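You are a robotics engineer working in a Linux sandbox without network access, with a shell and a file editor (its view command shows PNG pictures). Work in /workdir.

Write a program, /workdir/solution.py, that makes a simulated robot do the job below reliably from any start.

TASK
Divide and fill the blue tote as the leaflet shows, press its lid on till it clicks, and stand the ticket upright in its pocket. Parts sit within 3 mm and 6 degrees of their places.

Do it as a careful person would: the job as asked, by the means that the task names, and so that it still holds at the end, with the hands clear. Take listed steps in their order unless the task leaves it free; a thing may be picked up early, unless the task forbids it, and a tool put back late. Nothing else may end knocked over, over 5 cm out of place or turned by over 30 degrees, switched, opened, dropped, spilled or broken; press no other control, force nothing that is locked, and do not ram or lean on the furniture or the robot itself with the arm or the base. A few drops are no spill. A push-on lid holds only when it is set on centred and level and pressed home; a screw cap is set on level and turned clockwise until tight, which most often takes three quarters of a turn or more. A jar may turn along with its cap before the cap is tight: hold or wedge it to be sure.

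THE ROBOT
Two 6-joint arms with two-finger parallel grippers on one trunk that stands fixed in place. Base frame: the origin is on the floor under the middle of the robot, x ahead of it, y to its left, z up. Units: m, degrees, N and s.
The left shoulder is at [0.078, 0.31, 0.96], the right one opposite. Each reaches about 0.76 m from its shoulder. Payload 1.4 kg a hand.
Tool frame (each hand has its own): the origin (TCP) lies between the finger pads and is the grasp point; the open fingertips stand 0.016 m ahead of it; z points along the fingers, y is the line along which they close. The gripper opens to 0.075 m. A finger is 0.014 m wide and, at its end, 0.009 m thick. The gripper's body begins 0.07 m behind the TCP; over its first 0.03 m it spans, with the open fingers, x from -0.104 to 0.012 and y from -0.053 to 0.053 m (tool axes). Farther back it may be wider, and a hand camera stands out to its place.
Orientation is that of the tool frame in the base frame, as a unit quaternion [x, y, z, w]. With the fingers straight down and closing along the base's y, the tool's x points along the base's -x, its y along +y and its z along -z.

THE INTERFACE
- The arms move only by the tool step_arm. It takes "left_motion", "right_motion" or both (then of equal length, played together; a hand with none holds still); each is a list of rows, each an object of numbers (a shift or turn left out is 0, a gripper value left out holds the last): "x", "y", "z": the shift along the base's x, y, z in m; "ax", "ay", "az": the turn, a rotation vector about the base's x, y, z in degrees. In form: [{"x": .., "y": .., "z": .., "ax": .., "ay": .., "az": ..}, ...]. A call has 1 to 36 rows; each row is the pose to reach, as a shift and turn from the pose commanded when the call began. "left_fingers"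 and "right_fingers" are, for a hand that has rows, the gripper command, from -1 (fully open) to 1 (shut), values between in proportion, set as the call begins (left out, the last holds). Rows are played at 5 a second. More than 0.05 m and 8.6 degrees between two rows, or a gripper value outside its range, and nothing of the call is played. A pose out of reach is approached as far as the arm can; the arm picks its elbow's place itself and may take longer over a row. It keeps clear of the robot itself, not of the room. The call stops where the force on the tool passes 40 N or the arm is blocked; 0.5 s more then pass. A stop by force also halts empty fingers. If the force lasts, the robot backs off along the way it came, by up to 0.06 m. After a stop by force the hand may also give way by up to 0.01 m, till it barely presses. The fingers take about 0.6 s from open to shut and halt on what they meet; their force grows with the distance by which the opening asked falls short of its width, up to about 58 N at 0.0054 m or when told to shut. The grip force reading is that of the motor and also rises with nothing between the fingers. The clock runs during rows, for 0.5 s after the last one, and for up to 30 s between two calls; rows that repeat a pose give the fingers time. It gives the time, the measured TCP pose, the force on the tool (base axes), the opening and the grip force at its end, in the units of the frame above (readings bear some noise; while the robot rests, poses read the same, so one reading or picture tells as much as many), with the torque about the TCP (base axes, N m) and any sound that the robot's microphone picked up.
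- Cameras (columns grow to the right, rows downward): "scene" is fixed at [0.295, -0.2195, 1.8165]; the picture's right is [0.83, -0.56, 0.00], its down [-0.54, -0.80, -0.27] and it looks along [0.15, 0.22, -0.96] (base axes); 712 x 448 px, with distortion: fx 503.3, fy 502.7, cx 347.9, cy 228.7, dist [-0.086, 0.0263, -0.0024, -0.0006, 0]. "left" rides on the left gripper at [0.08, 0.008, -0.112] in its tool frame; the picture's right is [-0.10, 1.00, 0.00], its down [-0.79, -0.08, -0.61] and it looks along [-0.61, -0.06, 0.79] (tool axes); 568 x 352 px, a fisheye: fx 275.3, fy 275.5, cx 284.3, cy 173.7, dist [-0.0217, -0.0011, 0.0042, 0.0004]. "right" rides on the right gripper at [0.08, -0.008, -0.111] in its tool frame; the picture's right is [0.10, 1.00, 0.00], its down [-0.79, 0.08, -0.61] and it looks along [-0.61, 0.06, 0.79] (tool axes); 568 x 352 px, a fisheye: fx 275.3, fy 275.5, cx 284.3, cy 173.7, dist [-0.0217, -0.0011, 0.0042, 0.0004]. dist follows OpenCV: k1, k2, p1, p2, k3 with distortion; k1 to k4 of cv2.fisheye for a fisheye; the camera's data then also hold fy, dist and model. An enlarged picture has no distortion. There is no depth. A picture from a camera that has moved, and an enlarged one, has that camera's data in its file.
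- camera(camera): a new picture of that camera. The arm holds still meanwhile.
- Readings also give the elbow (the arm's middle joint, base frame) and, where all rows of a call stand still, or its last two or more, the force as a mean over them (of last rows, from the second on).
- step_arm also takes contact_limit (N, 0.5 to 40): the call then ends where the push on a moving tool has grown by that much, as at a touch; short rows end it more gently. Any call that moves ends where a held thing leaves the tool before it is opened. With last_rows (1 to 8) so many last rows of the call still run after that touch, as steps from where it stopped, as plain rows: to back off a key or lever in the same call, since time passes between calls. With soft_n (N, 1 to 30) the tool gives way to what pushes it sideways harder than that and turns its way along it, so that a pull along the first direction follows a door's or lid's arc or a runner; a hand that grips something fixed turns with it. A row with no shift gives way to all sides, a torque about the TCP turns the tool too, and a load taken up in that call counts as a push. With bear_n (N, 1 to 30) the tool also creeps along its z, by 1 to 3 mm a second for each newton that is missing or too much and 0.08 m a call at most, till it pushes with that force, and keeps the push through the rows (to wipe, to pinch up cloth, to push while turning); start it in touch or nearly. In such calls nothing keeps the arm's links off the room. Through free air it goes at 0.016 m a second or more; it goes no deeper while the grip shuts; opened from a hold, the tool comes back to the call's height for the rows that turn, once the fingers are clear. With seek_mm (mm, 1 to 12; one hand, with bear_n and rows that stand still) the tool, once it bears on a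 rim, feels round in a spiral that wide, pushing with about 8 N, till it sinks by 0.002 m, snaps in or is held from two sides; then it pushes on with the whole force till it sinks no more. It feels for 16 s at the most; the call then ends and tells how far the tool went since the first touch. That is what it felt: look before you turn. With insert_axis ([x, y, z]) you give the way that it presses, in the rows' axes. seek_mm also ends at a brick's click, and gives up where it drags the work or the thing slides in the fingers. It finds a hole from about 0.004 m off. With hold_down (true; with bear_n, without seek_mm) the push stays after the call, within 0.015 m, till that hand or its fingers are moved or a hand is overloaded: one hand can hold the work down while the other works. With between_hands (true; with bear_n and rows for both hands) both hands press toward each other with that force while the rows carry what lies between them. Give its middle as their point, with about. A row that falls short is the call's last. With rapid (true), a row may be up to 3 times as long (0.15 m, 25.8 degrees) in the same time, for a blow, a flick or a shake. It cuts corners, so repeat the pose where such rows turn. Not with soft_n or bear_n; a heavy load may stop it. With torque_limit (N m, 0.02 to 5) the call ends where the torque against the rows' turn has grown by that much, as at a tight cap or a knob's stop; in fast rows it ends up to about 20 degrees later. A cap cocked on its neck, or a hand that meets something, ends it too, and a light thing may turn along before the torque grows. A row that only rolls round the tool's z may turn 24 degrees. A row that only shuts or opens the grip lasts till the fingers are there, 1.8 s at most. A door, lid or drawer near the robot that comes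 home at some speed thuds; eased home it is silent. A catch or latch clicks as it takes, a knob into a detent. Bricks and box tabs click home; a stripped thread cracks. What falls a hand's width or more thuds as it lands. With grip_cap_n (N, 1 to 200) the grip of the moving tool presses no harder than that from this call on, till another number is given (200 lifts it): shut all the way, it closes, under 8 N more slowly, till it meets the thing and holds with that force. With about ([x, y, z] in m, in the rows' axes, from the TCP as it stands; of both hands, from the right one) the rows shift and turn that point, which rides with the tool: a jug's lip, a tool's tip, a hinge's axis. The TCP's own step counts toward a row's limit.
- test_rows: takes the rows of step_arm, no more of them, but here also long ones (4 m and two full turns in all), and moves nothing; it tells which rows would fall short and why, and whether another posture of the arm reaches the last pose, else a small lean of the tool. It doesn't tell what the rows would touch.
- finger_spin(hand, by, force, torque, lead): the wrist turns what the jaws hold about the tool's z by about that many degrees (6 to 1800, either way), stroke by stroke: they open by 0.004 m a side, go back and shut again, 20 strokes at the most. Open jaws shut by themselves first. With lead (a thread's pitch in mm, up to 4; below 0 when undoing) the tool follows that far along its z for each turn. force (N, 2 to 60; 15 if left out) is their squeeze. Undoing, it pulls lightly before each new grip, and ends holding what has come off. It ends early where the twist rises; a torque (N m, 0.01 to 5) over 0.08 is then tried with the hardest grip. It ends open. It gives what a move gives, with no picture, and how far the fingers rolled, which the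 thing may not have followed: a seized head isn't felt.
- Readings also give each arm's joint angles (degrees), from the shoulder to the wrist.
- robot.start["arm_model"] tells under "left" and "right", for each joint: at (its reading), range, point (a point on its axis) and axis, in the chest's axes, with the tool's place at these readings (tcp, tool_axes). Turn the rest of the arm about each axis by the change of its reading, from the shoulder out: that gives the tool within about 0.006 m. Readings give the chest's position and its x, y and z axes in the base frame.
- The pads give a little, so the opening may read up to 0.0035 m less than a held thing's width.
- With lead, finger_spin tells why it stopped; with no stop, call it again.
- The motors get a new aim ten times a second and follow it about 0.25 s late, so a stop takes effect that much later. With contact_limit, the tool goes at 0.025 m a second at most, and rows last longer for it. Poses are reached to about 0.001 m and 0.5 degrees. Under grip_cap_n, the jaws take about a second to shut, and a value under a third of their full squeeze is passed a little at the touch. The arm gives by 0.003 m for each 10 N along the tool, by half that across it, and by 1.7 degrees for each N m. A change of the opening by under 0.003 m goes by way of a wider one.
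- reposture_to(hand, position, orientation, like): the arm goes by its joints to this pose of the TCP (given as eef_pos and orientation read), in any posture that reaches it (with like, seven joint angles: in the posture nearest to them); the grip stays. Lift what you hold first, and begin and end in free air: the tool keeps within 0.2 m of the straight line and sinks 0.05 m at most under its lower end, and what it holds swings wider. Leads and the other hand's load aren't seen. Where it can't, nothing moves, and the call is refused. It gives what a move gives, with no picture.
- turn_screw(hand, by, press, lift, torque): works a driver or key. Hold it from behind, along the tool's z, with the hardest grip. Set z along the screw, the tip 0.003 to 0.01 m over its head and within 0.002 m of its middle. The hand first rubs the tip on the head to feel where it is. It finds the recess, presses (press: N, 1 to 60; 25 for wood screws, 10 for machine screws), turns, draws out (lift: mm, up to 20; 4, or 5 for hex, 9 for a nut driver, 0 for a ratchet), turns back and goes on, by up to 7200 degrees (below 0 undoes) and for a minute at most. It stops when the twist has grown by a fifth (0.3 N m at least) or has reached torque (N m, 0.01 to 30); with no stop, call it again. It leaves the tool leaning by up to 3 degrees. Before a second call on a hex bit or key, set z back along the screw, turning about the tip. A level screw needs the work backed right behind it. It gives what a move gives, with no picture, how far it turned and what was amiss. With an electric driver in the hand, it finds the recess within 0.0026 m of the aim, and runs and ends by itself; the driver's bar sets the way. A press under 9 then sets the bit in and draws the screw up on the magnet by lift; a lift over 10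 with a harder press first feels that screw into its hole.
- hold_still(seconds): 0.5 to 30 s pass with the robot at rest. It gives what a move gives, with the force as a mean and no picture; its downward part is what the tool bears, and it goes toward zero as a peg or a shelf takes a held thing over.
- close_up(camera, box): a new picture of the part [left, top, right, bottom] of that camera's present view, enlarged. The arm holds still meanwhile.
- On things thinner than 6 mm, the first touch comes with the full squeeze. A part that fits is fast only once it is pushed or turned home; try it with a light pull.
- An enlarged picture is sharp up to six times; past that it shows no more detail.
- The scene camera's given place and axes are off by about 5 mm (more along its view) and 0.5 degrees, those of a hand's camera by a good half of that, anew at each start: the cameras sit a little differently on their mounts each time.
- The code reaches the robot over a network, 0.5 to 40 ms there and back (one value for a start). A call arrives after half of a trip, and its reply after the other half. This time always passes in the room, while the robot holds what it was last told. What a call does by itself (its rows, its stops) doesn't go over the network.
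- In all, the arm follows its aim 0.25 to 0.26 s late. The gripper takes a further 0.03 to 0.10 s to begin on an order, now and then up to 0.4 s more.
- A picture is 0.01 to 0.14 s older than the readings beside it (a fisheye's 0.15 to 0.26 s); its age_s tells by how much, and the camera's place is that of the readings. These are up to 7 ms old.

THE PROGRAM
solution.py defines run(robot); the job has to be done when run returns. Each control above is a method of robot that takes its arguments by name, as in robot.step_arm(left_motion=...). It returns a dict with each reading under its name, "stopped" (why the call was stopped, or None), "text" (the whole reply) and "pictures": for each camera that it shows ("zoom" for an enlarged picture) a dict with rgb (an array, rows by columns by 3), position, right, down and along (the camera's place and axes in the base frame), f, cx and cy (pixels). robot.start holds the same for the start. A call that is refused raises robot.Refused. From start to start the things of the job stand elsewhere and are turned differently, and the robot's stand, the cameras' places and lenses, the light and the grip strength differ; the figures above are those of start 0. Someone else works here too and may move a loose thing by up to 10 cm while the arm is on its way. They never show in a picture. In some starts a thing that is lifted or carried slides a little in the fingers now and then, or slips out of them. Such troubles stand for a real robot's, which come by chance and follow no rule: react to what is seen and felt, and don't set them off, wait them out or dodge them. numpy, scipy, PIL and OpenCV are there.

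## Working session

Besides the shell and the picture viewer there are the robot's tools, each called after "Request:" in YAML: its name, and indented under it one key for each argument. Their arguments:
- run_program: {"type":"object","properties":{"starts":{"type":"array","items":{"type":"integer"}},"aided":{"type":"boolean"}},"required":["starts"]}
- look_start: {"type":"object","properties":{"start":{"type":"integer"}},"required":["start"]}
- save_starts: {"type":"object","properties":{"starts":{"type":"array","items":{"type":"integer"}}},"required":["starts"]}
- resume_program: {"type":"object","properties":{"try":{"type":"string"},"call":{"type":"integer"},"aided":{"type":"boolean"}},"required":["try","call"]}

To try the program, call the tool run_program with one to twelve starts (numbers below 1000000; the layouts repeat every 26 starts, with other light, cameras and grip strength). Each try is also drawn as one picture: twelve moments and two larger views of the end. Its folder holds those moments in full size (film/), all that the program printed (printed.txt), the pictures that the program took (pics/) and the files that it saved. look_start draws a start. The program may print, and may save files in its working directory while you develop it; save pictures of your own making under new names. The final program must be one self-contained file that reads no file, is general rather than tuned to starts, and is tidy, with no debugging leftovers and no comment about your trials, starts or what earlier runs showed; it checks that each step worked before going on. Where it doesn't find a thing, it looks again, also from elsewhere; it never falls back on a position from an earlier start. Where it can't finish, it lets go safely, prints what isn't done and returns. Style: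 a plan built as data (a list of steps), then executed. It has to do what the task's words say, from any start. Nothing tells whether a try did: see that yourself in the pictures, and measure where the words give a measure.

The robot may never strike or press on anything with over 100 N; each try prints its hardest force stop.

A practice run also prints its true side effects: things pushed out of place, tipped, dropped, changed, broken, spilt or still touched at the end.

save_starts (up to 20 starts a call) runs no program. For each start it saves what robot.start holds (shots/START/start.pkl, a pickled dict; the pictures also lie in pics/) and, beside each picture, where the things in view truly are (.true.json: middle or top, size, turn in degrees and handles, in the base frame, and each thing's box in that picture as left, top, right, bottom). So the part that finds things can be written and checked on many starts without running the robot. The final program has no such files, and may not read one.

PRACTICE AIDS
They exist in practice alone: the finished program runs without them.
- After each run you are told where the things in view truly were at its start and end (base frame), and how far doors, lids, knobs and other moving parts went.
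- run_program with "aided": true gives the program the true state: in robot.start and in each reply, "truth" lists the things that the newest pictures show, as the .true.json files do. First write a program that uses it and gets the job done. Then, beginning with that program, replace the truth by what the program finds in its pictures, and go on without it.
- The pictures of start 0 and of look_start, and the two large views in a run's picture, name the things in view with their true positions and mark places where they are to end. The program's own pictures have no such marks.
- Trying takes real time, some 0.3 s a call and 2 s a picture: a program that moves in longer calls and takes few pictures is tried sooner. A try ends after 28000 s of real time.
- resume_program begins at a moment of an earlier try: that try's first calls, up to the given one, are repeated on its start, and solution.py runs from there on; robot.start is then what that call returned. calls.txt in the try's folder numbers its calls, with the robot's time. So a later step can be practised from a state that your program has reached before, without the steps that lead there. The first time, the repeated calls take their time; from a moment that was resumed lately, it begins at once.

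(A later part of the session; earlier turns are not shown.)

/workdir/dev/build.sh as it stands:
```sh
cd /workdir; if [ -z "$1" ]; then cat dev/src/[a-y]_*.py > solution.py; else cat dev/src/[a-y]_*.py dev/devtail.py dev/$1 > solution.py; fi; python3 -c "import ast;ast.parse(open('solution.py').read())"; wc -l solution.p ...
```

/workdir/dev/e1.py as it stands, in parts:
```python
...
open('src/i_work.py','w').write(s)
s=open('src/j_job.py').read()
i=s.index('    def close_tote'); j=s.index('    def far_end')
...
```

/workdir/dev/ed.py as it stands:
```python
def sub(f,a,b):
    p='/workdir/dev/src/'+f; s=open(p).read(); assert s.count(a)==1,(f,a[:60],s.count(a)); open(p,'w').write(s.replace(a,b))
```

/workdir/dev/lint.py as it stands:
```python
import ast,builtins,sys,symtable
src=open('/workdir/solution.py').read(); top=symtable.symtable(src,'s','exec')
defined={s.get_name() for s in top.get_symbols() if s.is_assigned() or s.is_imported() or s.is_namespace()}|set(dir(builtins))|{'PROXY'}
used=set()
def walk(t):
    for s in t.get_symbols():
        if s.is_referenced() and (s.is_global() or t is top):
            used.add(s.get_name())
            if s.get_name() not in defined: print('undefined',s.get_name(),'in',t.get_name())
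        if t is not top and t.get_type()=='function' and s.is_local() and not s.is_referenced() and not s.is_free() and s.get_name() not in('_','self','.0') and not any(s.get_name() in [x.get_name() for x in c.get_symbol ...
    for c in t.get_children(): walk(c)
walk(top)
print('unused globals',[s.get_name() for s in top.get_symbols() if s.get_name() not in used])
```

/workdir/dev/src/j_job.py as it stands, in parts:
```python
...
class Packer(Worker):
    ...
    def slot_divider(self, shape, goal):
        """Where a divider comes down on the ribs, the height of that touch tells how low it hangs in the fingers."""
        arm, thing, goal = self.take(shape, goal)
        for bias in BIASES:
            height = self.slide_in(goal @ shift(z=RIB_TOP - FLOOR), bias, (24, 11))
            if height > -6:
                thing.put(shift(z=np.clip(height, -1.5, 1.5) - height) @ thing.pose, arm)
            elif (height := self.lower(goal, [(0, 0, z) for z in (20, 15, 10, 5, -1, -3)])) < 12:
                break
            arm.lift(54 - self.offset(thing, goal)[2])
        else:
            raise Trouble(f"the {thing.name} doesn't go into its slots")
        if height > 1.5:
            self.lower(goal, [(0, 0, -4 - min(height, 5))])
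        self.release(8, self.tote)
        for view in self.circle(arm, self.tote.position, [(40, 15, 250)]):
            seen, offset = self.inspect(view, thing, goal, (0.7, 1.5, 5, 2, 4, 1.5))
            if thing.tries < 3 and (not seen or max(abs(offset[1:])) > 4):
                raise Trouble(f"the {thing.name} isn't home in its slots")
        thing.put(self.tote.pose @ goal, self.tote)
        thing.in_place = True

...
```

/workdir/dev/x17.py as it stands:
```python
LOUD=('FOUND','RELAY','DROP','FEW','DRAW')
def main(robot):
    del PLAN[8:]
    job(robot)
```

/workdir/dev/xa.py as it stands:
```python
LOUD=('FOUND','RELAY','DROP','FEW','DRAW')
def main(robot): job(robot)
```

View /tmp/m.png

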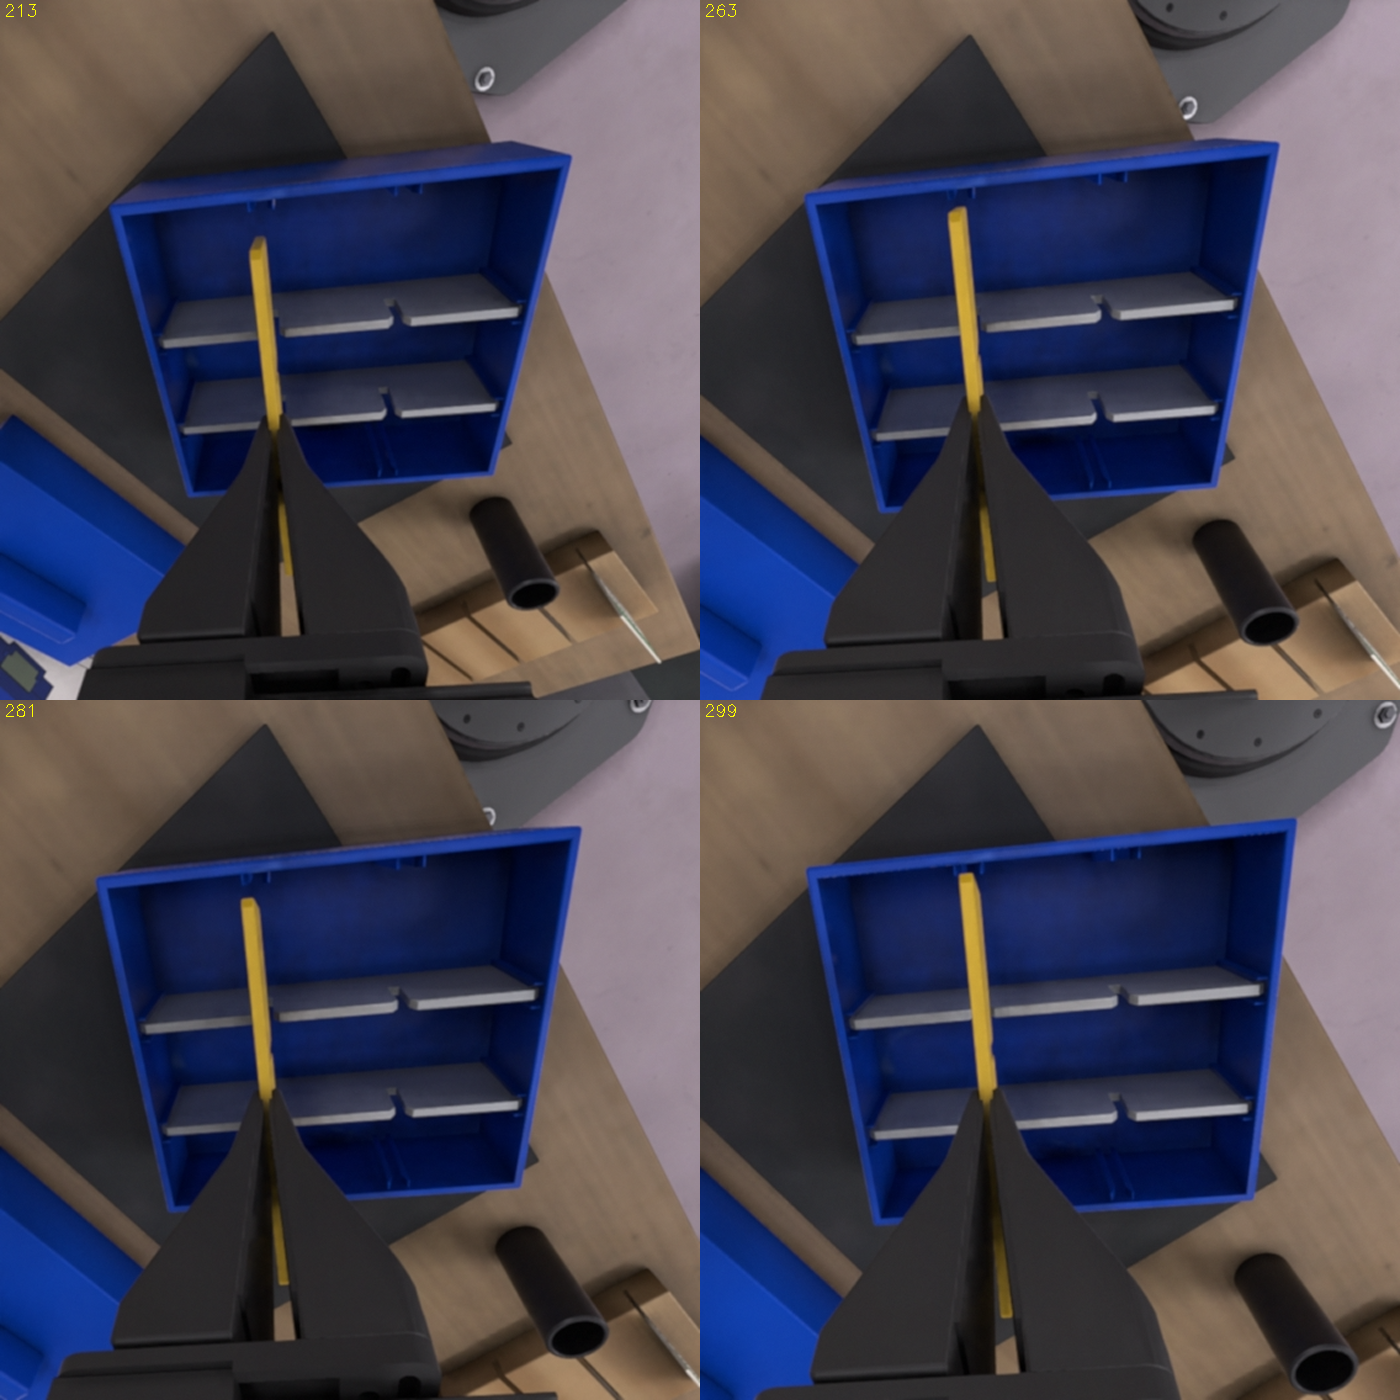

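```bash
cd /workdir/dev; cp -r src src_v9; sh build.sh x17.py; python3 lint.py | grep -v "unused local"; df -h /workdir | tail -1; grep -h "TAKE.*divider" ../runs/03[4-8]*/notes.txt | awk '{print $3,$6}' | sort | uniq -c
```

```text
1689 solution.py
unused globals ['save', 'restore']
/dev/vda        252G  2.2G   79G   3% /
     44 long 10
     37 short 10
      4 short 20
      1 short 30
```

Request:
run_program:
  starts: [136,16,17,130,4,19]
  aided: true

```text
start 136: the program ran to its end; ended at 307 s after 127 calls; force stops 0; side effects: none; picture: runs/039_start136/film.png
truly, at the start (base frame, m): blue tote middle [0.388, 0.071, 0.765], turned 92.0 degrees; long divider middle [0.378, 0.329, 0.765], turned -85.0 degrees; short divider middle [0.454, 0.335, 0.765], turned -85.0 degrees; long divider middle [0.416, 0.332, 0.765], turned -85.0 degrees; short divider middle [0.491, 0.338, 0.765], turned -85.0 degrees; blacked spacer tube middle [0.373, 0.231, 0.77], turned -172.0 degrees; blacked spacer tube middle [0.499, -0.127, 0.77], turned 80.0 degrees; blacked spacer tube middle [0.485, -0.208, 0.77], turned 168.0 degrees; grooved chrome ferrule middle [0.417, -0.107, 0.77], turned 13.0 degrees; grooved chrome ferrule middle [0.37, -0.294, 0.77], turned -103.0 degrees; grooved chrome ferrule middle [0.61, 0.253, 0.77], turned -61.0 degrees; anodised grip sleeve middle [0.395, -0.238, 0.77], turned 15.0 degrees; anodised grip sleeve middle [0.624, -0.056, 0.77], turned -34.0 degrees; anodised grip sleeve middle [0.357, -0.101, 0.77], turned 100.0 degrees; batch ticket middle [0.34, 0.325, 0.768], turned -85.0 degrees; tote lid middle [0.594, 0.09, 0.767], turned -90.0 degrees
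truly, at the end (base frame, m): blue tote middle [0.388, 0.08, 0.765], turned 146.0 degrees; long divider middle [0.378, 0.065, 0.766], turned 146.0 degrees; short divider middle [0.403, 0.063, 0.766], turned -124.0 degrees; long divider middle [0.399, 0.095, 0.766], turned 146.0 degrees; short divider middle [0.368, 0.087, 0.766], turned -124.0 degrees; blacked spacer tube middle [0.373, 0.231, 0.77], turned -172.0 degrees; blacked spacer tube middle [0.499, -0.127, 0.77], turned 80.0 degrees; blacked spacer tube middle [0.485, -0.208, 0.77], turned 168.0 degrees; grooved chrome ferrule middle [0.417, -0.107, 0.77], turned 13.0 degrees; grooved chrome ferrule middle [0.37, -0.294, 0.77], turned -103.0 degrees; grooved chrome ferrule middle [0.61, 0.253, 0.77], turned -61.0 degrees; anodised grip sleeve middle [0.395, -0.238, 0.77], turned 15.0 degrees; anodised grip sleeve middle [0.624, -0.056, 0.77], turned -34.0 degrees; anodised grip sleeve middle [0.357, -0.101, 0.77], turned 100.0 degrees; batch ticket middle [0.339, 0.325, 0.768], turned -85.0 degrees; tote lid middle [0.594, 0.09, 0.767], turned -90.0 degrees
The tote is filled and shut, and the ticket stands in its pocket.
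calls 127 time 306.9

start 16: the program ran to its end; ended at 303 s after 118 calls; force stops 0; side effects: none; picture: runs/039_start16/film.png
truly, at the start (base frame, m): blue tote middle [0.366, 0.076, 0.765], turned 60.0 degrees; long divider middle [0.325, 0.281, 0.765], turned -93.0 degrees; short divider middle [0.401, 0.278, 0.765], turned -93.0 degrees; long divider middle [0.363, 0.279, 0.765], turned -93.0 degrees; short divider middle [0.439, 0.276, 0.765], turned -93.0 degrees; blacked spacer tube middle [0.309, -0.209, 0.77], turned -2.0 degrees; blacked spacer tube middle [0.355, -0.235, 0.77], turned -75.0 degrees; blacked spacer tube middle [0.371, -0.185, 0.77], turned 57.0 degrees; grooved chrome ferrule middle [0.589, -0.144, 0.77], turned 48.0 degrees; grooved chrome ferrule middle [0.487, -0.144, 0.77], turned 45.0 degrees; grooved chrome ferrule middle [0.545, -0.083, 0.77], turned 27.0 degrees; anodised grip sleeve middle [0.521, -0.301, 0.77], turned 29.0 degrees; anodised grip sleeve middle [0.551, -0.019, 0.77], turned 115.0 degrees; anodised grip sleeve middle [0.433, -0.225, 0.77], turned 15.0 degrees; batch ticket middle [0.287, 0.283, 0.768], turned -93.0 degrees; tote lid middle [0.557, 0.126, 0.767], turned -1.0 degrees
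truly, at the end (base frame, m): blue tote middle [0.367, 0.085, 0.765], turned 145.0 degrees; long divider middle [0.378, 0.1, 0.766], turned -35.0 degrees; short divider middle [0.381, 0.068, 0.766], turned -125.0 degrees; long divider middle [0.357, 0.07, 0.766], turned -35.0 degrees; short divider middle [0.346, 0.092, 0.766], turned -125.0 degrees; blacked spacer tube middle [0.309, -0.209, 0.77], turned -2.0 degrees; blacked spacer tube middle [0.355, -0.235, 0.77], turned -75.0 degrees; blacked spacer tube middle [0.371, -0.185, 0.77], turned 57.0 degrees; grooved chrome ferrule middle [0.589, -0.144, 0.77], turned 48.0 degrees; grooved chrome ferrule middle [0.487, -0.144, 0.77], turned 45.0 degrees; grooved chrome ferrule middle [0.545, -0.083, 0.77], turned 27.0 degrees; anodised grip sleeve middle [0.521, -0.301, 0.77], turned 29.0 degrees; anodised grip sleeve middle [0.551, -0.019, 0.77], turned 115.0 degrees; anodised grip sleeve middle [0.433, -0.225, 0.77], turned 15.0 degrees; batch ticket middle [0.286, 0.283, 0.768], turned -93.0 degrees; tote lid middle [0.557, 0.126, 0.767], turned -1.0 degrees
The tote is filled and shut, and the ticket stands in its pocket.
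calls 118 time 302.6

start 17: the program ran to its end; ended at 317 s after 135 calls; force stops 0; side effects: none; picture: runs/039_start17/film.png
truly, at the start (base frame, m): blue tote middle [0.405, 0.043, 0.765], turned 177.0 degrees; long divider middle [0.452, 0.227, 0.765], turned -60.0 degrees; short divider middle [0.518, 0.265, 0.765], turned -60.0 degrees; long divider middle [0.485, 0.246, 0.765], turned -60.0 degrees; short divider middle [0.551, 0.284, 0.765], turned -60.0 degrees; blacked spacer tube middle [0.42, -0.153, 0.77], turned 37.0 degrees; blacked spacer tube middle [0.361, -0.244, 0.77], turned -152.0 degrees; blacked spacer tube middle [0.499, -0.128, 0.77], turned -141.0 degrees; grooved chrome ferrule middle [0.368, -0.117, 0.77], turned -161.0 degrees; grooved chrome ferrule middle [0.511, -0.198, 0.77], turned 62.0 degrees; grooved chrome ferrule middle [0.586, -0.174, 0.77], turned -21.0 degrees; anodised grip sleeve middle [0.503, -0.307, 0.77], turned 46.0 degrees; anodised grip sleeve middle [0.591, -0.079, 0.77], turned -149.0 degrees; anodised grip sleeve middle [0.417, -0.27, 0.77], turned -114.0 degrees; batch ticket middle [0.419, 0.208, 0.768], turned -60.0 degrees; tote lid middle [0.599, 0.038, 0.767], turned -95.0 degrees
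truly, at the end (base frame, m): blue tote middle [0.405, 0.04, 0.765], turned 142.0 degrees; long divider middle [0.394, 0.026, 0.766], turned -38.0 degrees; short divider middle [0.418, 0.023, 0.766], turned -128.0 degrees; long divider middle [0.417, 0.055, 0.766], turned -38.0 degrees; short divider middle [0.385, 0.049, 0.766], turned -129.0 degrees; blacked spacer tube middle [0.42, -0.153, 0.77], turned 37.0 degrees; blacked spacer tube middle [0.361, -0.244, 0.77], turned -152.0 degrees; blacked spacer tube middle [0.499, -0.128, 0.77], turned -141.0 degrees; grooved chrome ferrule middle [0.368, -0.117, 0.77], turned -161.0 degrees; grooved chrome ferrule middle [0.511, -0.198, 0.77], turned 62.0 degrees; grooved chrome ferrule middle [0.586, -0.174, 0.77], turned -21.0 degrees; anodised grip sleeve middle [0.503, -0.307, 0.77], turned 46.0 degrees; anodised grip sleeve middle [0.591, -0.079, 0.77], turned -149.0 degrees; anodised grip sleeve middle [0.417, -0.27, 0.77], turned -114.0 degrees; batch ticket middle [0.416, 0.208, 0.768], turned -61.0 degrees; tote lid middle [0.599, 0.038, 0.767], turned -95.0 degrees
The tote is filled and shut, and the ticket stands in its pocket.
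calls 135 time 317.2

start 130: the program ran to its end; ended at 350 s after 146 calls; force stops 0; side effects: none; picture: runs/039_start130/film.png
truly, at the start (base frame, m): blue tote middle [0.452, -0.001, 0.765], turned 16.0 degrees; long divider middle [0.476, 0.22, 0.765], turned -76.0 degrees; short divider middle [0.549, 0.238, 0.765], turned -76.0 degrees; long divider middle [0.513, 0.229, 0.765], turned -76.0 degrees; short divider middle [0.586, 0.247, 0.765], turned -76.0 degrees; blacked spacer tube middle [0.526, 0.115, 0.77], turned -104.0 degrees; blacked spacer tube middle [0.527, -0.427, 0.77], turned 141.0 degrees; blacked spacer tube middle [0.522, -0.165, 0.77], turned -121.0 degrees; grooved chrome ferrule middle [0.469, -0.13, 0.77], turned -27.0 degrees; grooved chrome ferrule middle [0.469, -0.22, 0.77], turned 127.0 degrees; grooved chrome ferrule middle [0.589, -0.254, 0.77], turned -9.0 degrees; anodised grip sleeve middle [0.596, -0.377, 0.77], turned 52.0 degrees; anodised grip sleeve middle [0.396, 0.128, 0.77], turned 105.0 degrees; anodised grip sleeve middle [0.445, -0.35, 0.77], turned 115.0 degrees; batch ticket middle [0.439, 0.211, 0.768], turned -76.0 degrees; tote lid middle [0.653, -0.009, 0.767], turned -92.0 degrees
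truly, at the end (base frame, m): blue tote middle [0.441, -0.003, 0.765], turned -57.0 degrees; long divider middle [0.457, 0.007, 0.766], turned -57.0 degrees; short divider middle [0.434, 0.018, 0.766], turned 33.0 degrees; long divider middle [0.426, -0.013, 0.766], turned -57.0 degrees; short divider middle [0.458, -0.018, 0.766], turned 33.0 degrees; blacked spacer tube middle [0.526, 0.115, 0.77], turned -104.0 degrees; blacked spacer tube middle [0.527, -0.427, 0.77], turned 141.0 degrees; blacked spacer tube middle [0.522, -0.165, 0.77], turned -121.0 degrees; grooved chrome ferrule middle [0.469, -0.13, 0.77], turned -27.0 degrees; grooved chrome ferrule middle [0.469, -0.22, 0.77], turned 127.0 degrees; grooved chrome ferrule middle [0.589, -0.254, 0.77], turned -9.0 degrees; anodised grip sleeve middle [0.596, -0.377, 0.77], turned 52.0 degrees; anodised grip sleeve middle [0.396, 0.128, 0.77], turned 105.0 degrees; anodised grip sleeve middle [0.445, -0.35, 0.77], turned 115.0 degrees; batch ticket middle [0.431, 0.203, 0.768], turned -71.0 degrees; tote lid middle [0.614, 0.018, 0.769], turned -67.0 degrees
#47 RELAY lid [654.5 -21.7 740. ] [612.4   0.4 740. ] right 47
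#72 DRAW 2 [inf 7.2 5.8 7.  5.5 6.8 5.  5.8 4.8]
#77 DRAW [-0.2  2.4  0.4  0.1  0.1  0.2]
The tote is filled and shut, and the ticket stands in its pocket.
calls 146 time 350.3

start 4: the program ran to its end; ended at 285 s after 115 calls; force stops 0; side effects: none; picture: runs/039_start4/film.png
truly, at the start (base frame, m): blue tote middle [0.43, 0.152, 0.765], turned 127.0 degrees; long divider middle [0.402, 0.4, 0.765], turned -100.0 degrees; short divider middle [0.477, 0.387, 0.765], turned -100.0 degrees; long divider middle [0.439, 0.394, 0.765], turned -100.0 degrees; short divider middle [0.514, 0.38, 0.765], turned -100.0 degrees; blacked spacer tube middle [0.321, -0.066, 0.77], turned 20.0 degrees; blacked spacer tube middle [0.573, -0.001, 0.77], turned -165.0 degrees; blacked spacer tube middle [0.39, -0.079, 0.77], turned 104.0 degrees; grooved chrome ferrule middle [0.467, -0.273, 0.77], turned 58.0 degrees; grooved chrome ferrule middle [0.595, -0.066, 0.77], turned -162.0 degrees; grooved chrome ferrule middle [0.582, 0.243, 0.77], turned -90.0 degrees; anodised grip sleeve middle [0.593, -0.182, 0.77], turned -148.0 degrees; anodised grip sleeve middle [0.456, -0.054, 0.77], turned 86.0 degrees; anodised grip sleeve middle [0.525, -0.171, 0.77], turned 8.0 degrees; batch ticket middle [0.364, 0.407, 0.768], turned -100.0 degrees; tote lid middle [0.61, 0.116, 0.767], turned -79.0 degrees
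truly, at the end (base frame, m): blue tote middle [0.428, 0.15, 0.765], turned 156.0 degrees; long divider middle [0.436, 0.167, 0.766], turned 156.0 degrees; short divider middle [0.446, 0.137, 0.766], turned -114.0 degrees; long divider middle [0.421, 0.133, 0.766], turned 156.0 degrees; short divider middle [0.407, 0.154, 0.766], turned -114.0 degrees; blacked spacer tube middle [0.321, -0.066, 0.77], turned 20.0 degrees; blacked spacer tube middle [0.573, -0.001, 0.77], turned -165.0 degrees; blacked spacer tube middle [0.39, -0.079, 0.77], turned 104.0 degrees; grooved chrome ferrule middle [0.467, -0.273, 0.77], turned 58.0 degrees; grooved chrome ferrule middle [0.595, -0.066, 0.77], turned -162.0 degrees; grooved chrome ferrule middle [0.582, 0.243, 0.77], turned -90.0 degrees; anodised grip sleeve middle [0.593, -0.182, 0.77], turned -148.0 degrees; anodised grip sleeve middle [0.456, -0.054, 0.77], turned 86.0 degrees; anodised grip sleeve middle [0.525, -0.171, 0.77], turned 8.0 degrees; batch ticket middle [0.364, 0.408, 0.768], turned -101.0 degrees; tote lid middle [0.61, 0.116, 0.767], turned -79.0 degrees
The tote is filled and shut, and the ticket stands in its pocket.
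calls 115 time 284.6

start 19: the program ran to its end; ended at 323 s after 135 calls; force stops 0; side effects: none; picture: runs/039_start19/film.png
truly, at the start (base frame, m): blue tote middle [0.376, -0.028, 0.765], turned 121.0 degrees; long divider middle [0.452, 0.29, 0.765], turned -109.0 degrees; short divider middle [0.524, 0.265, 0.765], turned -109.0 degrees; long divider middle [0.488, 0.277, 0.765], turned -109.0 degrees; short divider middle [0.56, 0.253, 0.765], turned -109.0 degrees; blacked spacer tube middle [0.629, -0.331, 0.77], turned 39.0 degrees; blacked spacer tube middle [0.521, -0.312, 0.77], turned 146.0 degrees; blacked spacer tube middle [0.535, -0.129, 0.77], turned 51.0 degrees; grooved chrome ferrule middle [0.617, -0.19, 0.77], turned -3.0 degrees; grooved chrome ferrule middle [0.42, -0.159, 0.77], turned -64.0 degrees; grooved chrome ferrule middle [0.493, -0.25, 0.77], turned 66.0 degrees; anodised grip sleeve middle [0.397, -0.282, 0.77], turned -129.0 degrees; anodised grip sleeve middle [0.326, -0.225, 0.77], turned 18.0 degrees; anodised grip sleeve middle [0.439, -0.379, 0.77], turned -8.0 degrees; batch ticket middle [0.416, 0.302, 0.768], turned -109.0 degrees; tote lid middle [0.546, 0.079, 0.767], turned -93.0 degrees
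truly, at the end (base frame, m): blue tote middle [0.372, -0.032, 0.765], turned 132.0 degrees; long divider middle [0.359, -0.044, 0.766], turned 132.0 degrees; short divider middle [0.382, -0.051, 0.766], turned -138.0 degrees; long divider middle [0.386, -0.019, 0.766], turned 132.0 degrees; short divider middle [0.354, -0.019, 0.766], turned -138.0 degrees; blacked spacer tube middle [0.629, -0.331, 0.77], turned 39.0 degrees; blacked spacer tube middle [0.521, -0.312, 0.77], turned 146.0 degrees; blacked spacer tube middle [0.535, -0.129, 0.77], turned 51.0 degrees; grooved chrome ferrule middle [0.617, -0.19, 0.77], turned -3.0 degrees; grooved chrome ferrule middle [0.42, -0.159, 0.77], turned -64.0 degrees; grooved chrome ferrule middle [0.493, -0.25, 0.77], turned 66.0 degrees; anodised grip sleeve middle [0.397, -0.282, 0.77], turned -129.0 degrees; anodised grip sleeve middle [0.326, -0.225, 0.77], turned 18.0 degrees; anodised grip sleeve middle [0.439, -0.379, 0.77], turned -8.0 degrees; batch ticket middle [0.415, 0.301, 0.768], turned -108.0 degrees; tote lid middle [0.546, 0.079, 0.767], turned -93.0 degrees
The tote is filled and shut, and the ticket stands in its pocket.
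calls 135 time 322.6
```

```bash
cd /workdir/dev; for d in ../runs/039*; do echo $d; grep "lower -12\|PLACED\|trouble" $d/notes.txt | cut -c1-120; done; sh build.sh xa.py
```

```text
../runs/039_start130
#85 lower -12 [ -0.7   0.2 -12.4  -0.3   0.4  -0.1] [-0.1, 0.7, 0.1]
#102 lower -12 [ -0.5   0.1 -11.5  -0.1   0.1   0.1] [0.0, 0.6, 1.6]
#123 lower -12 [  0.5  -0.7 -11.4  -0.1   0.3   0. ] [0.5, 0.9, 1.6]
#142 lower -12 [ -1.2  -0.5 -10.2  -0.2   0.3   0.2] [0.1, -0.5, 0.3]
../runs/039_start136
#62 lower -12 [ -0.4  -0.5 -10.9   0.   -0.    0. ] [0.5, 0.1, 1.5]
#83 lower -12 [ -0.2   0.4 -10.7   0.2   0.   -0. ] [0.3, -1.0, 1.9]
#104 lower -12 [  1.3   0.4 -12.    0.1   0.    0. ] [0.1, 0.0, 2.4]
#122 lower -12 [  1.2   0.3 -11.    0.3   0.3   0.2] [1.0, -0.7, 1.8]
../runs/039_start16
#65 lower -12 [  0.3   0.1 -12.9   0.2  -0.2  -0. ] [0.8, -0.2, 1.7]
#82 lower -12 [ -1.1   0.7 -11.7   0.2   0.1  -0. ] [0.6, 0.3, 1.7]
#97 lower -12 [  0.6   1.1 -12.5   0.1   0.    0. ] [1.1, 0.6, 1.1]
#114 lower -12 [  0.3   0.4 -12.5  -0.1  -0.    0.1] [0.2, 0.4, 1.6]
../runs/039_start17
#67 lower -12 [ -0.2  -1.  -11.2   0.1   0.1  -0.2] [0.7, 0.2, 0.6]
#84 lower -12 [ -0.1   0.3 -12.    0.3   0.3   0.2] [-0.7, -0.1, 1.2]
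#104 lower -12 [ -0.6   0.4 -12.5   0.    0.7   0.1] [0.2, 1.1, 1.1]
#130 lower -12 [  0.3   0.4 -11.4  -0.1  -0.    0.1] [-0.2, 0.1, 1.8]
../runs/039_start19
#60 lower -12 [ -1.5   1.5 -10.7   0.2   0.4   0.3] [0.1, 0.4, 1.7]
#82 lower -12 [ -1.9   1.1 -11.6   0.1   0.7  -0. ] [-0.1, -0.3, 2.3]
#112 lower -12 [  0.9  -0.4 -11.   -0.   -0.1  -0.1] [-0.4, -0.5, 1.1]
#130 lower -12 [  1.2  -0.2 -12.5  -0.2  -0.    0.2] [0.2, -0.2, 1.3]
../runs/039_start4
#60 lower -12 [ -0.8  -0.6 -12.3   0.1  -0.1   0.1] [0.5, 0.7, 1.8]
#77 lower -12 [ -0.2  -0.4 -11.6   0.1   0.   -0. ] [-0.4, 0.6, 1.3]
#95 lower -12 [  0.7   0.2 -11.7  -0.1  -0.2  -0. ] [0.1, 0.5, 1.1]
#110 lower -12 [  1.6  -0.1 -13.   -0.2  -0.    0. ] [-0.6, 0.8, 1.4]
1687 solution.py
```

```bash
cd /workdir/dev; python3 - <<'E'
from ed import sub
sub('j_job.py','[(40, 15, 250)]','[(40, 15, 290)]')
E
sh build.sh xa.py; rm -rf ../runs/03[78]*/film
```

```text
1687 solution.py
```

Request:
run_program:
  starts: [20,21,22,24,25,9]
  aided: true

```text
start 20: the program ran to its end; ended at 841 s after 406 calls; force stops 0; side effects: none; picture: runs/040_start20/film.png
truly, at the start (base frame, m): blue tote middle [0.36, 0.124, 0.765], turned 116.0 degrees; long divider middle [0.365, 0.388, 0.765], turned -88.0 degrees; short divider middle [0.44, 0.39, 0.765], turned -88.0 degrees; long divider middle [0.403, 0.389, 0.765], turned -88.0 degrees; short divider middle [0.478, 0.391, 0.765], turned -88.0 degrees; blacked spacer tube middle [0.394, 0.287, 0.77], turned -158.0 degrees; blacked spacer tube middle [0.319, -0.06, 0.77], turned 22.0 degrees; blacked spacer tube middle [0.45, -0.232, 0.77], turned -118.0 degrees; grooved chrome ferrule middle [0.496, -0.045, 0.77], turned 107.0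 degrees; grooved chrome ferrule middle [0.492, 0.01, 0.77], turned 12.0 degrees; grooved chrome ferrule middle [0.431, -0.141, 0.77], turned 78.0 degrees; anodised grip sleeve middle [0.377, -0.231, 0.77], turned 106.0 degrees; anodised grip sleeve middle [0.297, -0.205, 0.77], turned 92.0 degrees; anodised grip sleeve middle [0.415, -0.062, 0.77], turned 25.0 degrees; batch ticket middle [0.327, 0.387, 0.768], turned -88.0 degrees; tote lid middle [0.545, 0.142, 0.767], turned -91.0 degrees
truly, at the end (base frame, m): blue tote middle [0.359, 0.122, 0.765], turned 148.0 degrees; long divider middle [0.369, 0.138, 0.766], turned 148.0 degrees; short divider middle [0.374, 0.106, 0.766], turned -122.0 degrees; long divider middle [0.349, 0.107, 0.766], turned 148.0 degrees; short divider middle [0.338, 0.129, 0.766], turned -122.0 degrees; blacked spacer tube middle [0.341, 0.173, 0.777], turned -131.0 degrees; blacked spacer tube middle [0.413, 0.129, 0.777], turned 5.0 degrees; blacked spacer tube middle [0.377, 0.152, 0.777], turned -76.0 degrees; grooved chrome ferrule middle [0.323, 0.147, 0.777], turned 134.0 degrees; grooved chrome ferrule middle [0.395, 0.1, 0.777], turned 10.0 degrees; grooved chrome ferrule middle [0.36, 0.124, 0.777], turned 104.0 degrees; anodised grip sleeve middle [0.301, 0.113, 0.777], turned -167.0 degrees; anodised grip sleeve middle [0.373, 0.066, 0.777], turned 134.0 degrees; anodised grip sleeve middle [0.339, 0.09, 0.777], turned 51.0 degrees; batch ticket middle [0.39, 0.171, 0.769], turned -32.0 degrees; tote lid middle [0.356, 0.118, 0.808], turned 148.0 degrees
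The tote is filled and shut, and the ticket stands in its pocket.
calls 406 time 841.4

start 21: the program ran to its end; ended at 992 s after 484 calls; force stops 0; side effects: none; picture: runs/040_start21/film.png
truly, at the start (base frame, m): blue tote middle [0.439, 0.134, 0.765], turned -72.0 degrees; long divider middle [0.424, 0.36, 0.765], turned -61.0 degrees; short divider middle [0.49, 0.397, 0.765], turned -61.0 degrees; long divider middle [0.457, 0.378, 0.765], turned -61.0 degrees; short divider middle [0.524, 0.415, 0.765], turned -61.0 degrees; blacked spacer tube middle [0.485, -0.167, 0.77], turned -21.0 degrees; blacked spacer tube middle [0.52, 0.0, 0.77], turned -48.0 degrees; blacked spacer tube middle [0.556, -0.295, 0.77], turned 37.0 degrees; grooved chrome ferrule middle [0.569, -0.181, 0.77], turned -152.0 degrees; grooved chrome ferrule middle [0.38, -0.1, 0.77], turned 91.0 degrees; grooved chrome ferrule middle [0.519, 0.263, 0.77], turned 51.0 degrees; anodised grip sleeve middle [0.538, -0.075, 0.77], turned -146.0 degrees; anodised grip sleeve middle [0.423, -0.014, 0.77], turned -16.0 degrees; anodised grip sleeve middle [0.398, -0.204, 0.77], turned -137.0 degrees; batch ticket middle [0.39, 0.342, 0.768], turned -61.0 degrees; tote lid middle [0.597, 0.126, 0.767], turned -89.0 degrees
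truly, at the end (base frame, m): blue tote middle [0.418, 0.145, 0.765], turned -21.0 degrees; long divider middle [0.424, 0.162, 0.766], turned -21.0 degrees; short divider middle [0.4, 0.158, 0.766], turned 69.0 degrees; long divider middle [0.411, 0.128, 0.766], turned -21.0 degrees; short divider middle [0.44, 0.143, 0.766], turned 69.0 degrees; blacked spacer tube middle [0.405, 0.113, 0.777], turned 32.0 degrees; blacked spacer tube middle [0.365, 0.128, 0.777], turned 91.0 degrees; grooved chrome ferrule middle [0.377, 0.16, 0.777], turned -97.0 degrees; grooved chrome ferrule middle [0.458, 0.13, 0.777], turned 70.0 degrees; grooved chrome ferrule middle [0.417, 0.145, 0.777], turned -31.0 degrees; anodised grip sleeve middle [0.43, 0.182, 0.777], turned 68.0 degrees; anodised grip sleeve middle [0.392, 0.198, 0.777], turned -98.0 degrees; batch ticket middle [0.397, 0.091, 0.769], turned 159.0 degrees; tote lid middle [0.42, 0.15, 0.808], turned 159.0 degrees; divider stand middle [0.455, 0.377, 0.749], turned -62.0 degrees; nail box middle [0.402, -0.595, 0.751], turned -82.0 degrees
Trouble while trying to slot in a long divider: the long divider isn't home in its slots
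Trouble while trying to slot in a long divider: the long divider isn't home in its slots
Trouble while trying to slot in a long divider: the long divider isn't home in its slots
The tote is filled and shut, and the ticket stands in its pocket.
calls 484 time 991.6

start 22: the program ran to its end; ended at 1147 s after 565 calls; force stops 0; side effects: none; picture: runs/040_start22/film.png
truly, at the start (base frame, m): blue tote middle [0.487, 0.171, 0.765], turned 70.0 degrees; long divider middle [0.472, 0.358, 0.765], turned -81.0 degrees; short divider middle [0.547, 0.371, 0.765], turned -81.0 degrees; long divider middle [0.509, 0.365, 0.765], turned -81.0 degrees; short divider middle [0.584, 0.377, 0.765], turned -81.0 degrees; blacked spacer tube middle [0.383, -0.072, 0.77], turned 161.0 degrees; blacked spacer tube middle [0.609, -0.014, 0.77], turned 164.0 degrees; blacked spacer tube middle [0.387, -0.173, 0.77], turned -46.0 degrees; grooved chrome ferrule middle [0.536, -0.037, 0.77], turned -86.0 degrees; grooved chrome ferrule middle [0.501, -0.091, 0.77], turned 85.0 degrees; grooved chrome ferrule middle [0.671, -0.171, 0.77], turned 152.0 degrees; anodised grip sleeve middle [0.684, -0.088, 0.77], turned -102.0 degrees; anodised grip sleeve middle [0.433, -0.017, 0.77], turned -103.0 degrees; anodised grip sleeve middle [0.562, -0.12, 0.77], turned 173.0 degrees; batch ticket middle [0.434, 0.352, 0.768], turned -81.0 degrees; tote lid middle [0.656, 0.165, 0.767], turned -86.0 degrees
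truly, at the end (base frame, m): blue tote middle [0.476, 0.164, 0.765], turned -19.0 degrees; long divider middle [0.482, 0.181, 0.766], turned -19.0 degrees; short divider middle [0.458, 0.176, 0.766], turned 71.0 degrees; long divider middle [0.47, 0.146, 0.766], turned 161.0 degrees; short divider middle [0.498, 0.162, 0.766], turned 71.0 degrees; blacked spacer tube middle [0.464, 0.132, 0.777], turned 142.0 degrees; blacked spacer tube middle [0.505, 0.118, 0.777], turned 175.0 degrees; blacked spacer tube middle [0.424, 0.146, 0.777], turned -5.0 degrees; grooved chrome ferrule middle [0.517, 0.151, 0.777], turned 147.0 degrees; grooved chrome ferrule middle [0.476, 0.164, 0.777], turned 49.0 degrees; grooved chrome ferrule middle [0.437, 0.178, 0.777], turned -154.0 degrees; anodised grip sleeve middle [0.528, 0.189, 0.777], turned -76.0 degrees; anodised grip sleeve middle [0.488, 0.2, 0.777], turned -17.0 degrees; anodised grip sleeve middle [0.451, 0.215, 0.777], turned -161.0 degrees; batch ticket middle [0.457, 0.108, 0.769], turned 161.0 degrees; tote lid middle [0.478, 0.169, 0.808], turned 161.0 degrees
#52 DRAW 3 [inf inf inf 5.6 5.4 5.  4.9 4.8 4.8]
#57 DRAW [ 0.5 -1.4 -0.1 -0.5  0.6 -0.4]
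#75 DRAW 3 [6.  inf inf 5.7 5.3 5.  4.9 4.8 4.8]
#80 DRAW [ 0.   1.3 -0.4  0.3  0.6 -0. ]
Trouble while trying to slot in a long divider: the long divider isn't home in its slots
Trouble while trying to slot in a long divider: the long divider isn't home in its slots
#231 RELAY red sleeve [689.3 -87.  740. ] [661.8 -32.9 740. ] right 52
Trouble while trying to stand a chrome ferrule in its cell: the left arm stopped: stopped in row 9 (left hand): the held thing left the tool; the commanded pose is now the measured one
#284 DROP chrome ferrule [536.6 -37.8 837.4] [ 121.6 -177.5   93.2]
#286 FOUND chrome ferrule [541.8 -29.4 755. ] [ 5.2  8.4 15. ] 90 [(0.71, 158)]
#340 RELAY chrome ferrule [541.8 -29.4 755. ] [527.9 -62.2 755. ] right 135
The tote is filled and shut, and the ticket stands in its pocket.
calls 565 time 1147.3

start 24: the program ran to its end; ended at 886 s after 436 calls; force stops 0; side effects: none; picture: runs/040_start24/film.png
truly, at the start (base frame, m): blue tote middle [0.391, 0.194, 0.765], turned 19.0 degrees; long divider middle [0.458, 0.407, 0.765], turned -74.0 degrees; short divider middle [0.532, 0.427, 0.765], turned -74.0 degrees; long divider middle [0.495, 0.417, 0.765], turned -74.0 degrees; short divider middle [0.568, 0.438, 0.765], turned -74.0 degrees; blacked spacer tube middle [0.446, -0.127, 0.77], turned 136.0 degrees; blacked spacer tube middle [0.403, -0.027, 0.77], turned 157.0 degrees; blacked spacer tube middle [0.309, 0.036, 0.77], turned 146.0 degrees; grooved chrome ferrule middle [0.456, 0.039, 0.77], turned -96.0 degrees; grooved chrome ferrule middle [0.325, -0.152, 0.77], turned 12.0 degrees; grooved chrome ferrule middle [0.461, -0.206, 0.77], turned 78.0 degrees; anodised grip sleeve middle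 [0.561, -0.058, 0.77], turned -9.0 degrees; anodised grip sleeve middle [0.521, 0.058, 0.77], turned -41.0 degrees; anodised grip sleeve middle [0.377, 0.043, 0.77], turned -150.0 degrees; batch ticket middle [0.422, 0.397, 0.768], turned -74.0 degrees; tote lid middle [0.56, 0.196, 0.767], turned -87.0 degrees
truly, at the end (base frame, m): blue tote middle [0.388, 0.194, 0.765], turned -16.0 degrees; long divider middle [0.393, 0.211, 0.766], turned -16.0 degrees; short divider middle [0.369, 0.205, 0.766], turned 74.0 degrees; long divider middle [0.383, 0.176, 0.766], turned 164.0 degrees; short divider middle [0.41, 0.193, 0.766], turned 74.0 degrees; blacked spacer tube middle [0.337, 0.173, 0.777], turned -166.0 degrees; blacked spacer tube middle [0.419, 0.15, 0.777], turned 125.0 degrees; blacked spacer tube middle [0.379, 0.161, 0.777], turned 115.0 degrees; grooved chrome ferrule middle [0.389, 0.194, 0.777], turned -142.0 degrees; grooved chrome ferrule middle [0.346, 0.205, 0.777], turned -33.0 degrees; grooved chrome ferrule middle [0.429, 0.183, 0.777], turned 136.0 degrees; anodised grip sleeve middle [0.44, 0.222, 0.777], turned 4.0 degrees; anodised grip sleeve middle [0.357, 0.244, 0.777], turned -28.0 degrees; anodised grip sleeve middle [0.399, 0.231, 0.777], turned -61.0 degrees; batch ticket middle [0.373, 0.139, 0.769], turned 164.0 degrees; tote lid middle [0.39, 0.199, 0.808], turned 164.0 degrees
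#54 DRAW 5 [inf inf inf 7.3 7.  5.5 5.2 4.9 4.9]
#59 DRAW [  1.4 -10.6  -1.1  -2.5  -0.6  -0.4]
Trouble while trying to slot in a long divider: the long divider isn't home in its slots
#297 FOUND black tube [454.  -35.2 740. ] [-5.1 92.2  2.1] 0 [(0.64, 167)]
Trouble while trying to stand a black tube in its cell: the black tube wasn't where it had been
The tote is filled and shut, and the ticket stands in its pocket.
calls 436 time 886.0

start 25: the program ran to its end; ended at 983 s after 498 calls; force stops 0; side effects: none; picture: runs/040_start25/film.png
truly, at the start (base frame, m): blue tote middle [0.441, 0.112, 0.765], turned 77.0 degrees; long divider middle [0.529, 0.295, 0.765], turned -57.0 degrees; short divider middle [0.592, 0.337, 0.765], turned -57.0 degrees; long divider middle [0.56, 0.316, 0.765], turned -57.0 degrees; short divider middle [0.624, 0.358, 0.765], turned -57.0 degrees; blacked spacer tube middle [0.343, -0.085, 0.77], turned -18.0 degrees; blacked spacer tube middle [0.504, -0.194, 0.77], turned 19.0 degrees; blacked spacer tube middle [0.609, -0.122, 0.77], turned 97.0 degrees; grooved chrome ferrule middle [0.415, -0.33, 0.77], turned -129.0 degrees; grooved chrome ferrule middle [0.511, -0.074, 0.77], turned 129.0 degrees; grooved chrome ferrule middle [0.46, -0.142, 0.77], turned 45.0 degrees; anodised grip sleeve middle [0.49, -0.284, 0.77], turned 2.0 degrees; anodised grip sleeve middle [0.319, -0.007, 0.77], turned 169.0 degrees; anodised grip sleeve middle [0.423, -0.214, 0.77], turned 106.0 degrees; batch ticket middle [0.497, 0.274, 0.768], turned -57.0 degrees; tote lid middle [0.612, 0.112, 0.767], turned -86.0 degrees
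truly, at the end (base frame, m): blue tote middle [0.437, 0.122, 0.765], turned 159.0 degrees; short divider middle [0.455, 0.109, 0.766], turned -111.0 degrees; short divider middle [0.415, 0.124, 0.766], turned -111.0 degrees; blacked spacer tube middle [0.448, 0.154, 0.777], turned 80.0 degrees; blacked spacer tube middle [0.491, 0.14, 0.777], turned 57.0 degrees; blacked spacer tube middle [0.409, 0.17, 0.777], turned 133.0 degrees; grooved chrome ferrule middle [0.397, 0.139, 0.777], turned -62.0 degrees; grooved chrome ferrule middle [0.434, 0.125, 0.777], turned 153.0 degrees; grooved chrome ferrule middle [0.477, 0.107, 0.777], turned 84.0 degrees; anodised grip sleeve middle [0.423, 0.086, 0.777], turned 55.0 degrees; anodised grip sleeve middle [0.462, 0.068, 0.777], turned -169.0 degrees; anodised grip sleeve middle [0.382, 0.101, 0.777], turned 99.0 degrees; batch ticket middle [0.459, 0.175, 0.769], turned -22.0 degrees; tote lid middle [0.435, 0.117, 0.808], turned 159.0 degrees; divider stand middle [0.538, 0.305, 0.749], turned -43.0 degrees; nail box middle [0.402, -0.645, 0.751], turned -82.0 degrees
#53 DRAW 6 [inf inf 6.8 inf 6.2 inf 5.8 inf 5.5]
#58 DRAW [-0.3 -0.5 -0.   0.2 -0.1  0.1]
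Trouble while trying to slot in a long divider: the long divider isn't home in its slots
Trouble while trying to slot in a long divider: the long divider isn't home in its slots
#120 DRAW 6 [6.  inf 6.9 inf 6.2 inf 5.8 inf 5.5]
#125 DRAW [-0.3  1.  -0.7  0.  -0.1  0.1]
Trouble while trying to slot in a long divider: the long divider isn't home in its slots
Trouble while trying to slot in a long divider: the long divider isn't home in its slots
The tote is filled and shut, and the ticket stands in its pocket.
calls 498 time 982.7

start 9: the program ran to its end; ended at 1410 s after 633 calls; force stops 0; side effects: none; picture: runs/040_start9/film.png
truly, at the start (base frame, m): blue tote middle [0.433, 0.18, 0.765], turned 61.0 degrees; long divider middle [0.475, 0.372, 0.765], turned -90.0 degrees; short divider middle [0.551, 0.372, 0.765], turned -90.0 degrees; long divider middle [0.513, 0.372, 0.765], turned -90.0 degrees; short divider middle [0.589, 0.372, 0.765], turned -90.0 degrees; blacked spacer tube middle [0.363, 0.356, 0.77], turned 29.0 degrees; blacked spacer tube middle [0.521, -0.198, 0.77], turned 83.0 degrees; blacked spacer tube middle [0.514, -0.094, 0.77], turned 110.0 degrees; grooved chrome ferrule middle [0.428, -0.101, 0.77], turned 135.0 degrees; grooved chrome ferrule middle [0.543, -0.27, 0.77], turned -170.0 degrees; grooved chrome ferrule middle [0.588, 0.246, 0.77], turned -119.0 degrees; anodised grip sleeve middle [0.353, -0.193, 0.77], turned -32.0 degrees; anodised grip sleeve middle [0.571, -0.132, 0.77], turned -144.0 degrees; anodised grip sleeve middle [0.384, -0.02, 0.77], turned -70.0 degrees; batch ticket middle [0.437, 0.372, 0.768], turned -90.0 degrees; tote lid middle [0.601, 0.103, 0.767], turned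 -93.0 degrees
truly, at the end (base frame, m): blue tote middle [0.419, 0.174, 0.765], turned -19.0 degrees; long divider middle [0.425, 0.191, 0.766], turned 161.0 degrees; short divider middle [0.4, 0.186, 0.766], turned 71.0 degrees; long divider middle [0.413, 0.156, 0.766], turned 161.0 degrees; short divider middle [0.441, 0.171, 0.766], turned 71.0 degrees; blacked spacer tube middle [0.447, 0.127, 0.777], turned -64.0 degrees; blacked spacer tube middle [0.409, 0.14, 0.777], turned 125.0 degrees; blacked spacer tube middle [0.369, 0.156, 0.777], turned 134.0 degrees; grooved chrome ferrule middle [0.46, 0.158, 0.777], turned -34.0 degrees; grooved chrome ferrule middle [0.379, 0.189, 0.777], turned -98.0 degrees; anodised grip sleeve middle [0.39, 0.225, 0.777], turned 10.0 degrees; anodised grip sleeve middle [0.472, 0.196, 0.777], turned -103.0 degrees; anodised grip sleeve middle [0.43, 0.21, 0.777], turned 16.0 degrees; batch ticket middle [0.4, 0.118, 0.769], turned 161.0 degrees; tote lid middle [0.421, 0.179, 0.808], turned -19.0 degrees; divider stand middle [0.475, 0.356, 0.749], turned -97.0 degrees
Trouble while trying to find the things on the table: the lid isn't seen clearly
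Trouble while trying to find the things on the table: the lid isn't seen clearly
Trouble while trying to find the things on the table: the lid isn't seen clearly
Trouble while trying to find the things on the table: the lid isn't seen clearly
#185 DRAW 5 [inf inf inf 6.8 inf 6.  inf 5.2 6.1]
#190 DRAW [ 1.1 -0.9 -0.1 -0.1  0.3 -0.1]
#210 DRAW 5 [6.2 inf inf 6.8 inf 6.  inf 5.3 6.2]
#215 DRAW [-0.1  2.3  0.1  0.2  0.5  0.1]
Trouble while trying to slot in a long divider: the long divider isn't home in its slots
#254 DRAW 7 [6.1 inf inf 6.8 inf 6.  inf 5.3 6.2]
#259 DRAW [ 2.9 -4.7  0.5 -1.5 -0.1 -0.8]
#280 DRAW 1 [inf  0.  0.  0.  0.  0.  0.  0.  0.]
Trouble while trying to slot in a short divider: the left arm stopped: stopped in row 3 (left hand): the arm was blocked; the commanded pose is now the measured one
Trouble while trying to stand a chrome ferrule in its cell: the chrome ferrule stands 3.1 mm off its place
#603 FOUND rack [489.3 363.2 746. ] [ -0.3 -14.8  -2.9] 0 [(0.81, 322), (0.5, 384)]
Trouble while trying to stand the ticket in its pocket: the rack wasn't where it had been
The tote is filled and shut, and the ticket stands in its pocket.
calls 633 time 1410.4
```

```bash
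cd /workdir/dev; for d in ../runs/040*; do echo $d; grep "PLACED.*divider" $d/notes.txt | cut -c1-120; done; grep -c "lower -12" ../runs/040*/notes.txt
```

```text
../runs/040_start20
#65 PLACED long divider True [ 0.  13.   3.6] [-0.  -0.  -0.4 -0.3  0.7  0.3]
#84 PLACED long divider True [  0.  -24.    3.3] [-0.  -0.  -0.7 -1.6  0.1  0. ]
#104 PLACED short divider True [-22.3   0.1   2.4] [ 0.1  0.8 -1.6 -1.8 -0.4 -0.5]
#124 PLACED short divider True [20.8  0.2  2. ] [ 0.2  0.7 -2.  -1.5  0.3  0.1]
../runs/040_start21
#70 PLACED long divider False [ 0. 13.  4.] [ 0.  0. -0.  0.  0. -0.]
#87 PLACED long divider True [-0.  13.1  3.2] [-0.   0.1 -0.8 -0.2  0.6  0.4]
#105 PLACED long divider False [ -0. -24.   4.] [-0. -0. -0. -0. -0. -0.]
#124 PLACED long divider False [  0. -24.   4.] [ 0. -0. -0. -0. -0.  0.]
#143 PLACED long divider False [  0. -24.   4.] [ 0.  0.  0. -0.  0. -0.]
#166 PLACED short divider True [-20.8  -0.2   2.9] [-0.2 -0.7 -1.1  0.8 -0.1 -0.1]
#187 PLACED short divider True [22.3 -0.1  2.5] [-0.1 -0.8 -1.5  1.3  0.9 -0.8]
../runs/040_start22
#69 PLACED long divider True [ 0.  13.   3.5] [ 0.  -0.  -0.5 -0.4  1.1  0.8]
#93 PLACED long divider False [  0. -24.   4.] [ 0.  0. -0. -0.  0. -0.]
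#111 PLACED long divider False [ -0. -24.   4.] [-0.  0.  0.  0. -0. -0.]
#130 PLACED long divider False [ -0. -24.   4.] [ 0.  0.  0. -0.  0.  0.]
#153 PLACED short divider True [-21.   -0.1   3. ] [-0.1 -0.5 -1.   0.8  0.3 -0.2]
#180 PLACED short divider True [22.3 -0.2  3.4] [-0.2 -0.8 -0.6  0.8  0.1 -0.3]
../runs/040_start24
#78 PLACED long divider True [ 0.1 12.8  3.8] [ 0.1 -0.2 -0.2 -0.5  1.   0.6]
#97 PLACED long divider False [  0. -24.   4.] [ 0.  0.  0. -0. -0. -0.]
#114 PLACED long divider True [ -0.  -24.1   3.6] [ 0.   0.1 -0.4  0.1 -0.4  0.2]
#133 PLACED short divider True [-21.   -0.1   3.3] [-0.1 -0.5 -0.7  0.8  0.2 -0.3]
#152 PLACED short divider True [22.2 -0.1  3.4] [-0.1 -0.7 -0.6  0.6  0.1 -0.5]
../runs/040_start25
#77 PLACED long divider False [-0. 13.  4.] [ 0.  0.  0. -0. -0.  0.]
#97 PLACED long divider False [ 0. 13.  4.] [0. 0. 0. 0. 0. 0.]
#114 PLACED long divider False [ 0. 13.  4.] [ 0.  0.  0. -0.  0. -0.]
#136 PLACED long divider False [  0. -24.   4.] [0. 0. 0. 0. 0. 0.]
#155 PLACED long divider False [  0. -24.   4.] [-0.  0.  0. -0.  0.  0.]
#172 PLACED long divider False [  0. -24.   4.] [ 0.  0.  0. -0.  0. -0.]
#193 PLACED short divider True [-22.4   0.3   3.5] [ 0.3  0.9 -0.5 -0.4 -0.  -0.4]
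#214 PLACED short divider True [20.9  0.1  3.3] [ 0.1  0.6 -0.7 -0.4 -0.6 -0.5]
../runs/040_start9
#204 PLACED long divider True [ 0.  13.   3.9] [ 0.   0.  -0.1 -0.4  1.   0.6]
#227 PLACED long divider False [  0. -24.   4.] [ 0.  0.  0.  0. -0. -0.]
#248 PLACED long divider True [ -0.  -24.1   3.8] [ 0.   0.1 -0.2  0.  -0.7  0.3]
#274 PLACED short divider True [-21.1  -0.1   2.8] [-0.1 -0.4 -1.2  0.9 -0.  -0.2]
#297 PLACED short divider True [22.2 -0.1  3.3] [-0.1 -0.7 -0.7  0.9  0.3 -0.4]
../runs/040_start20/notes.txt:4
../runs/040_start21/notes.txt:7
../runs/040_start22/notes.txt:7
../runs/040_start24/notes.txt:5
../runs/040_start25/notes.txt:9
../runs/040_start9/notes.txt:5
```

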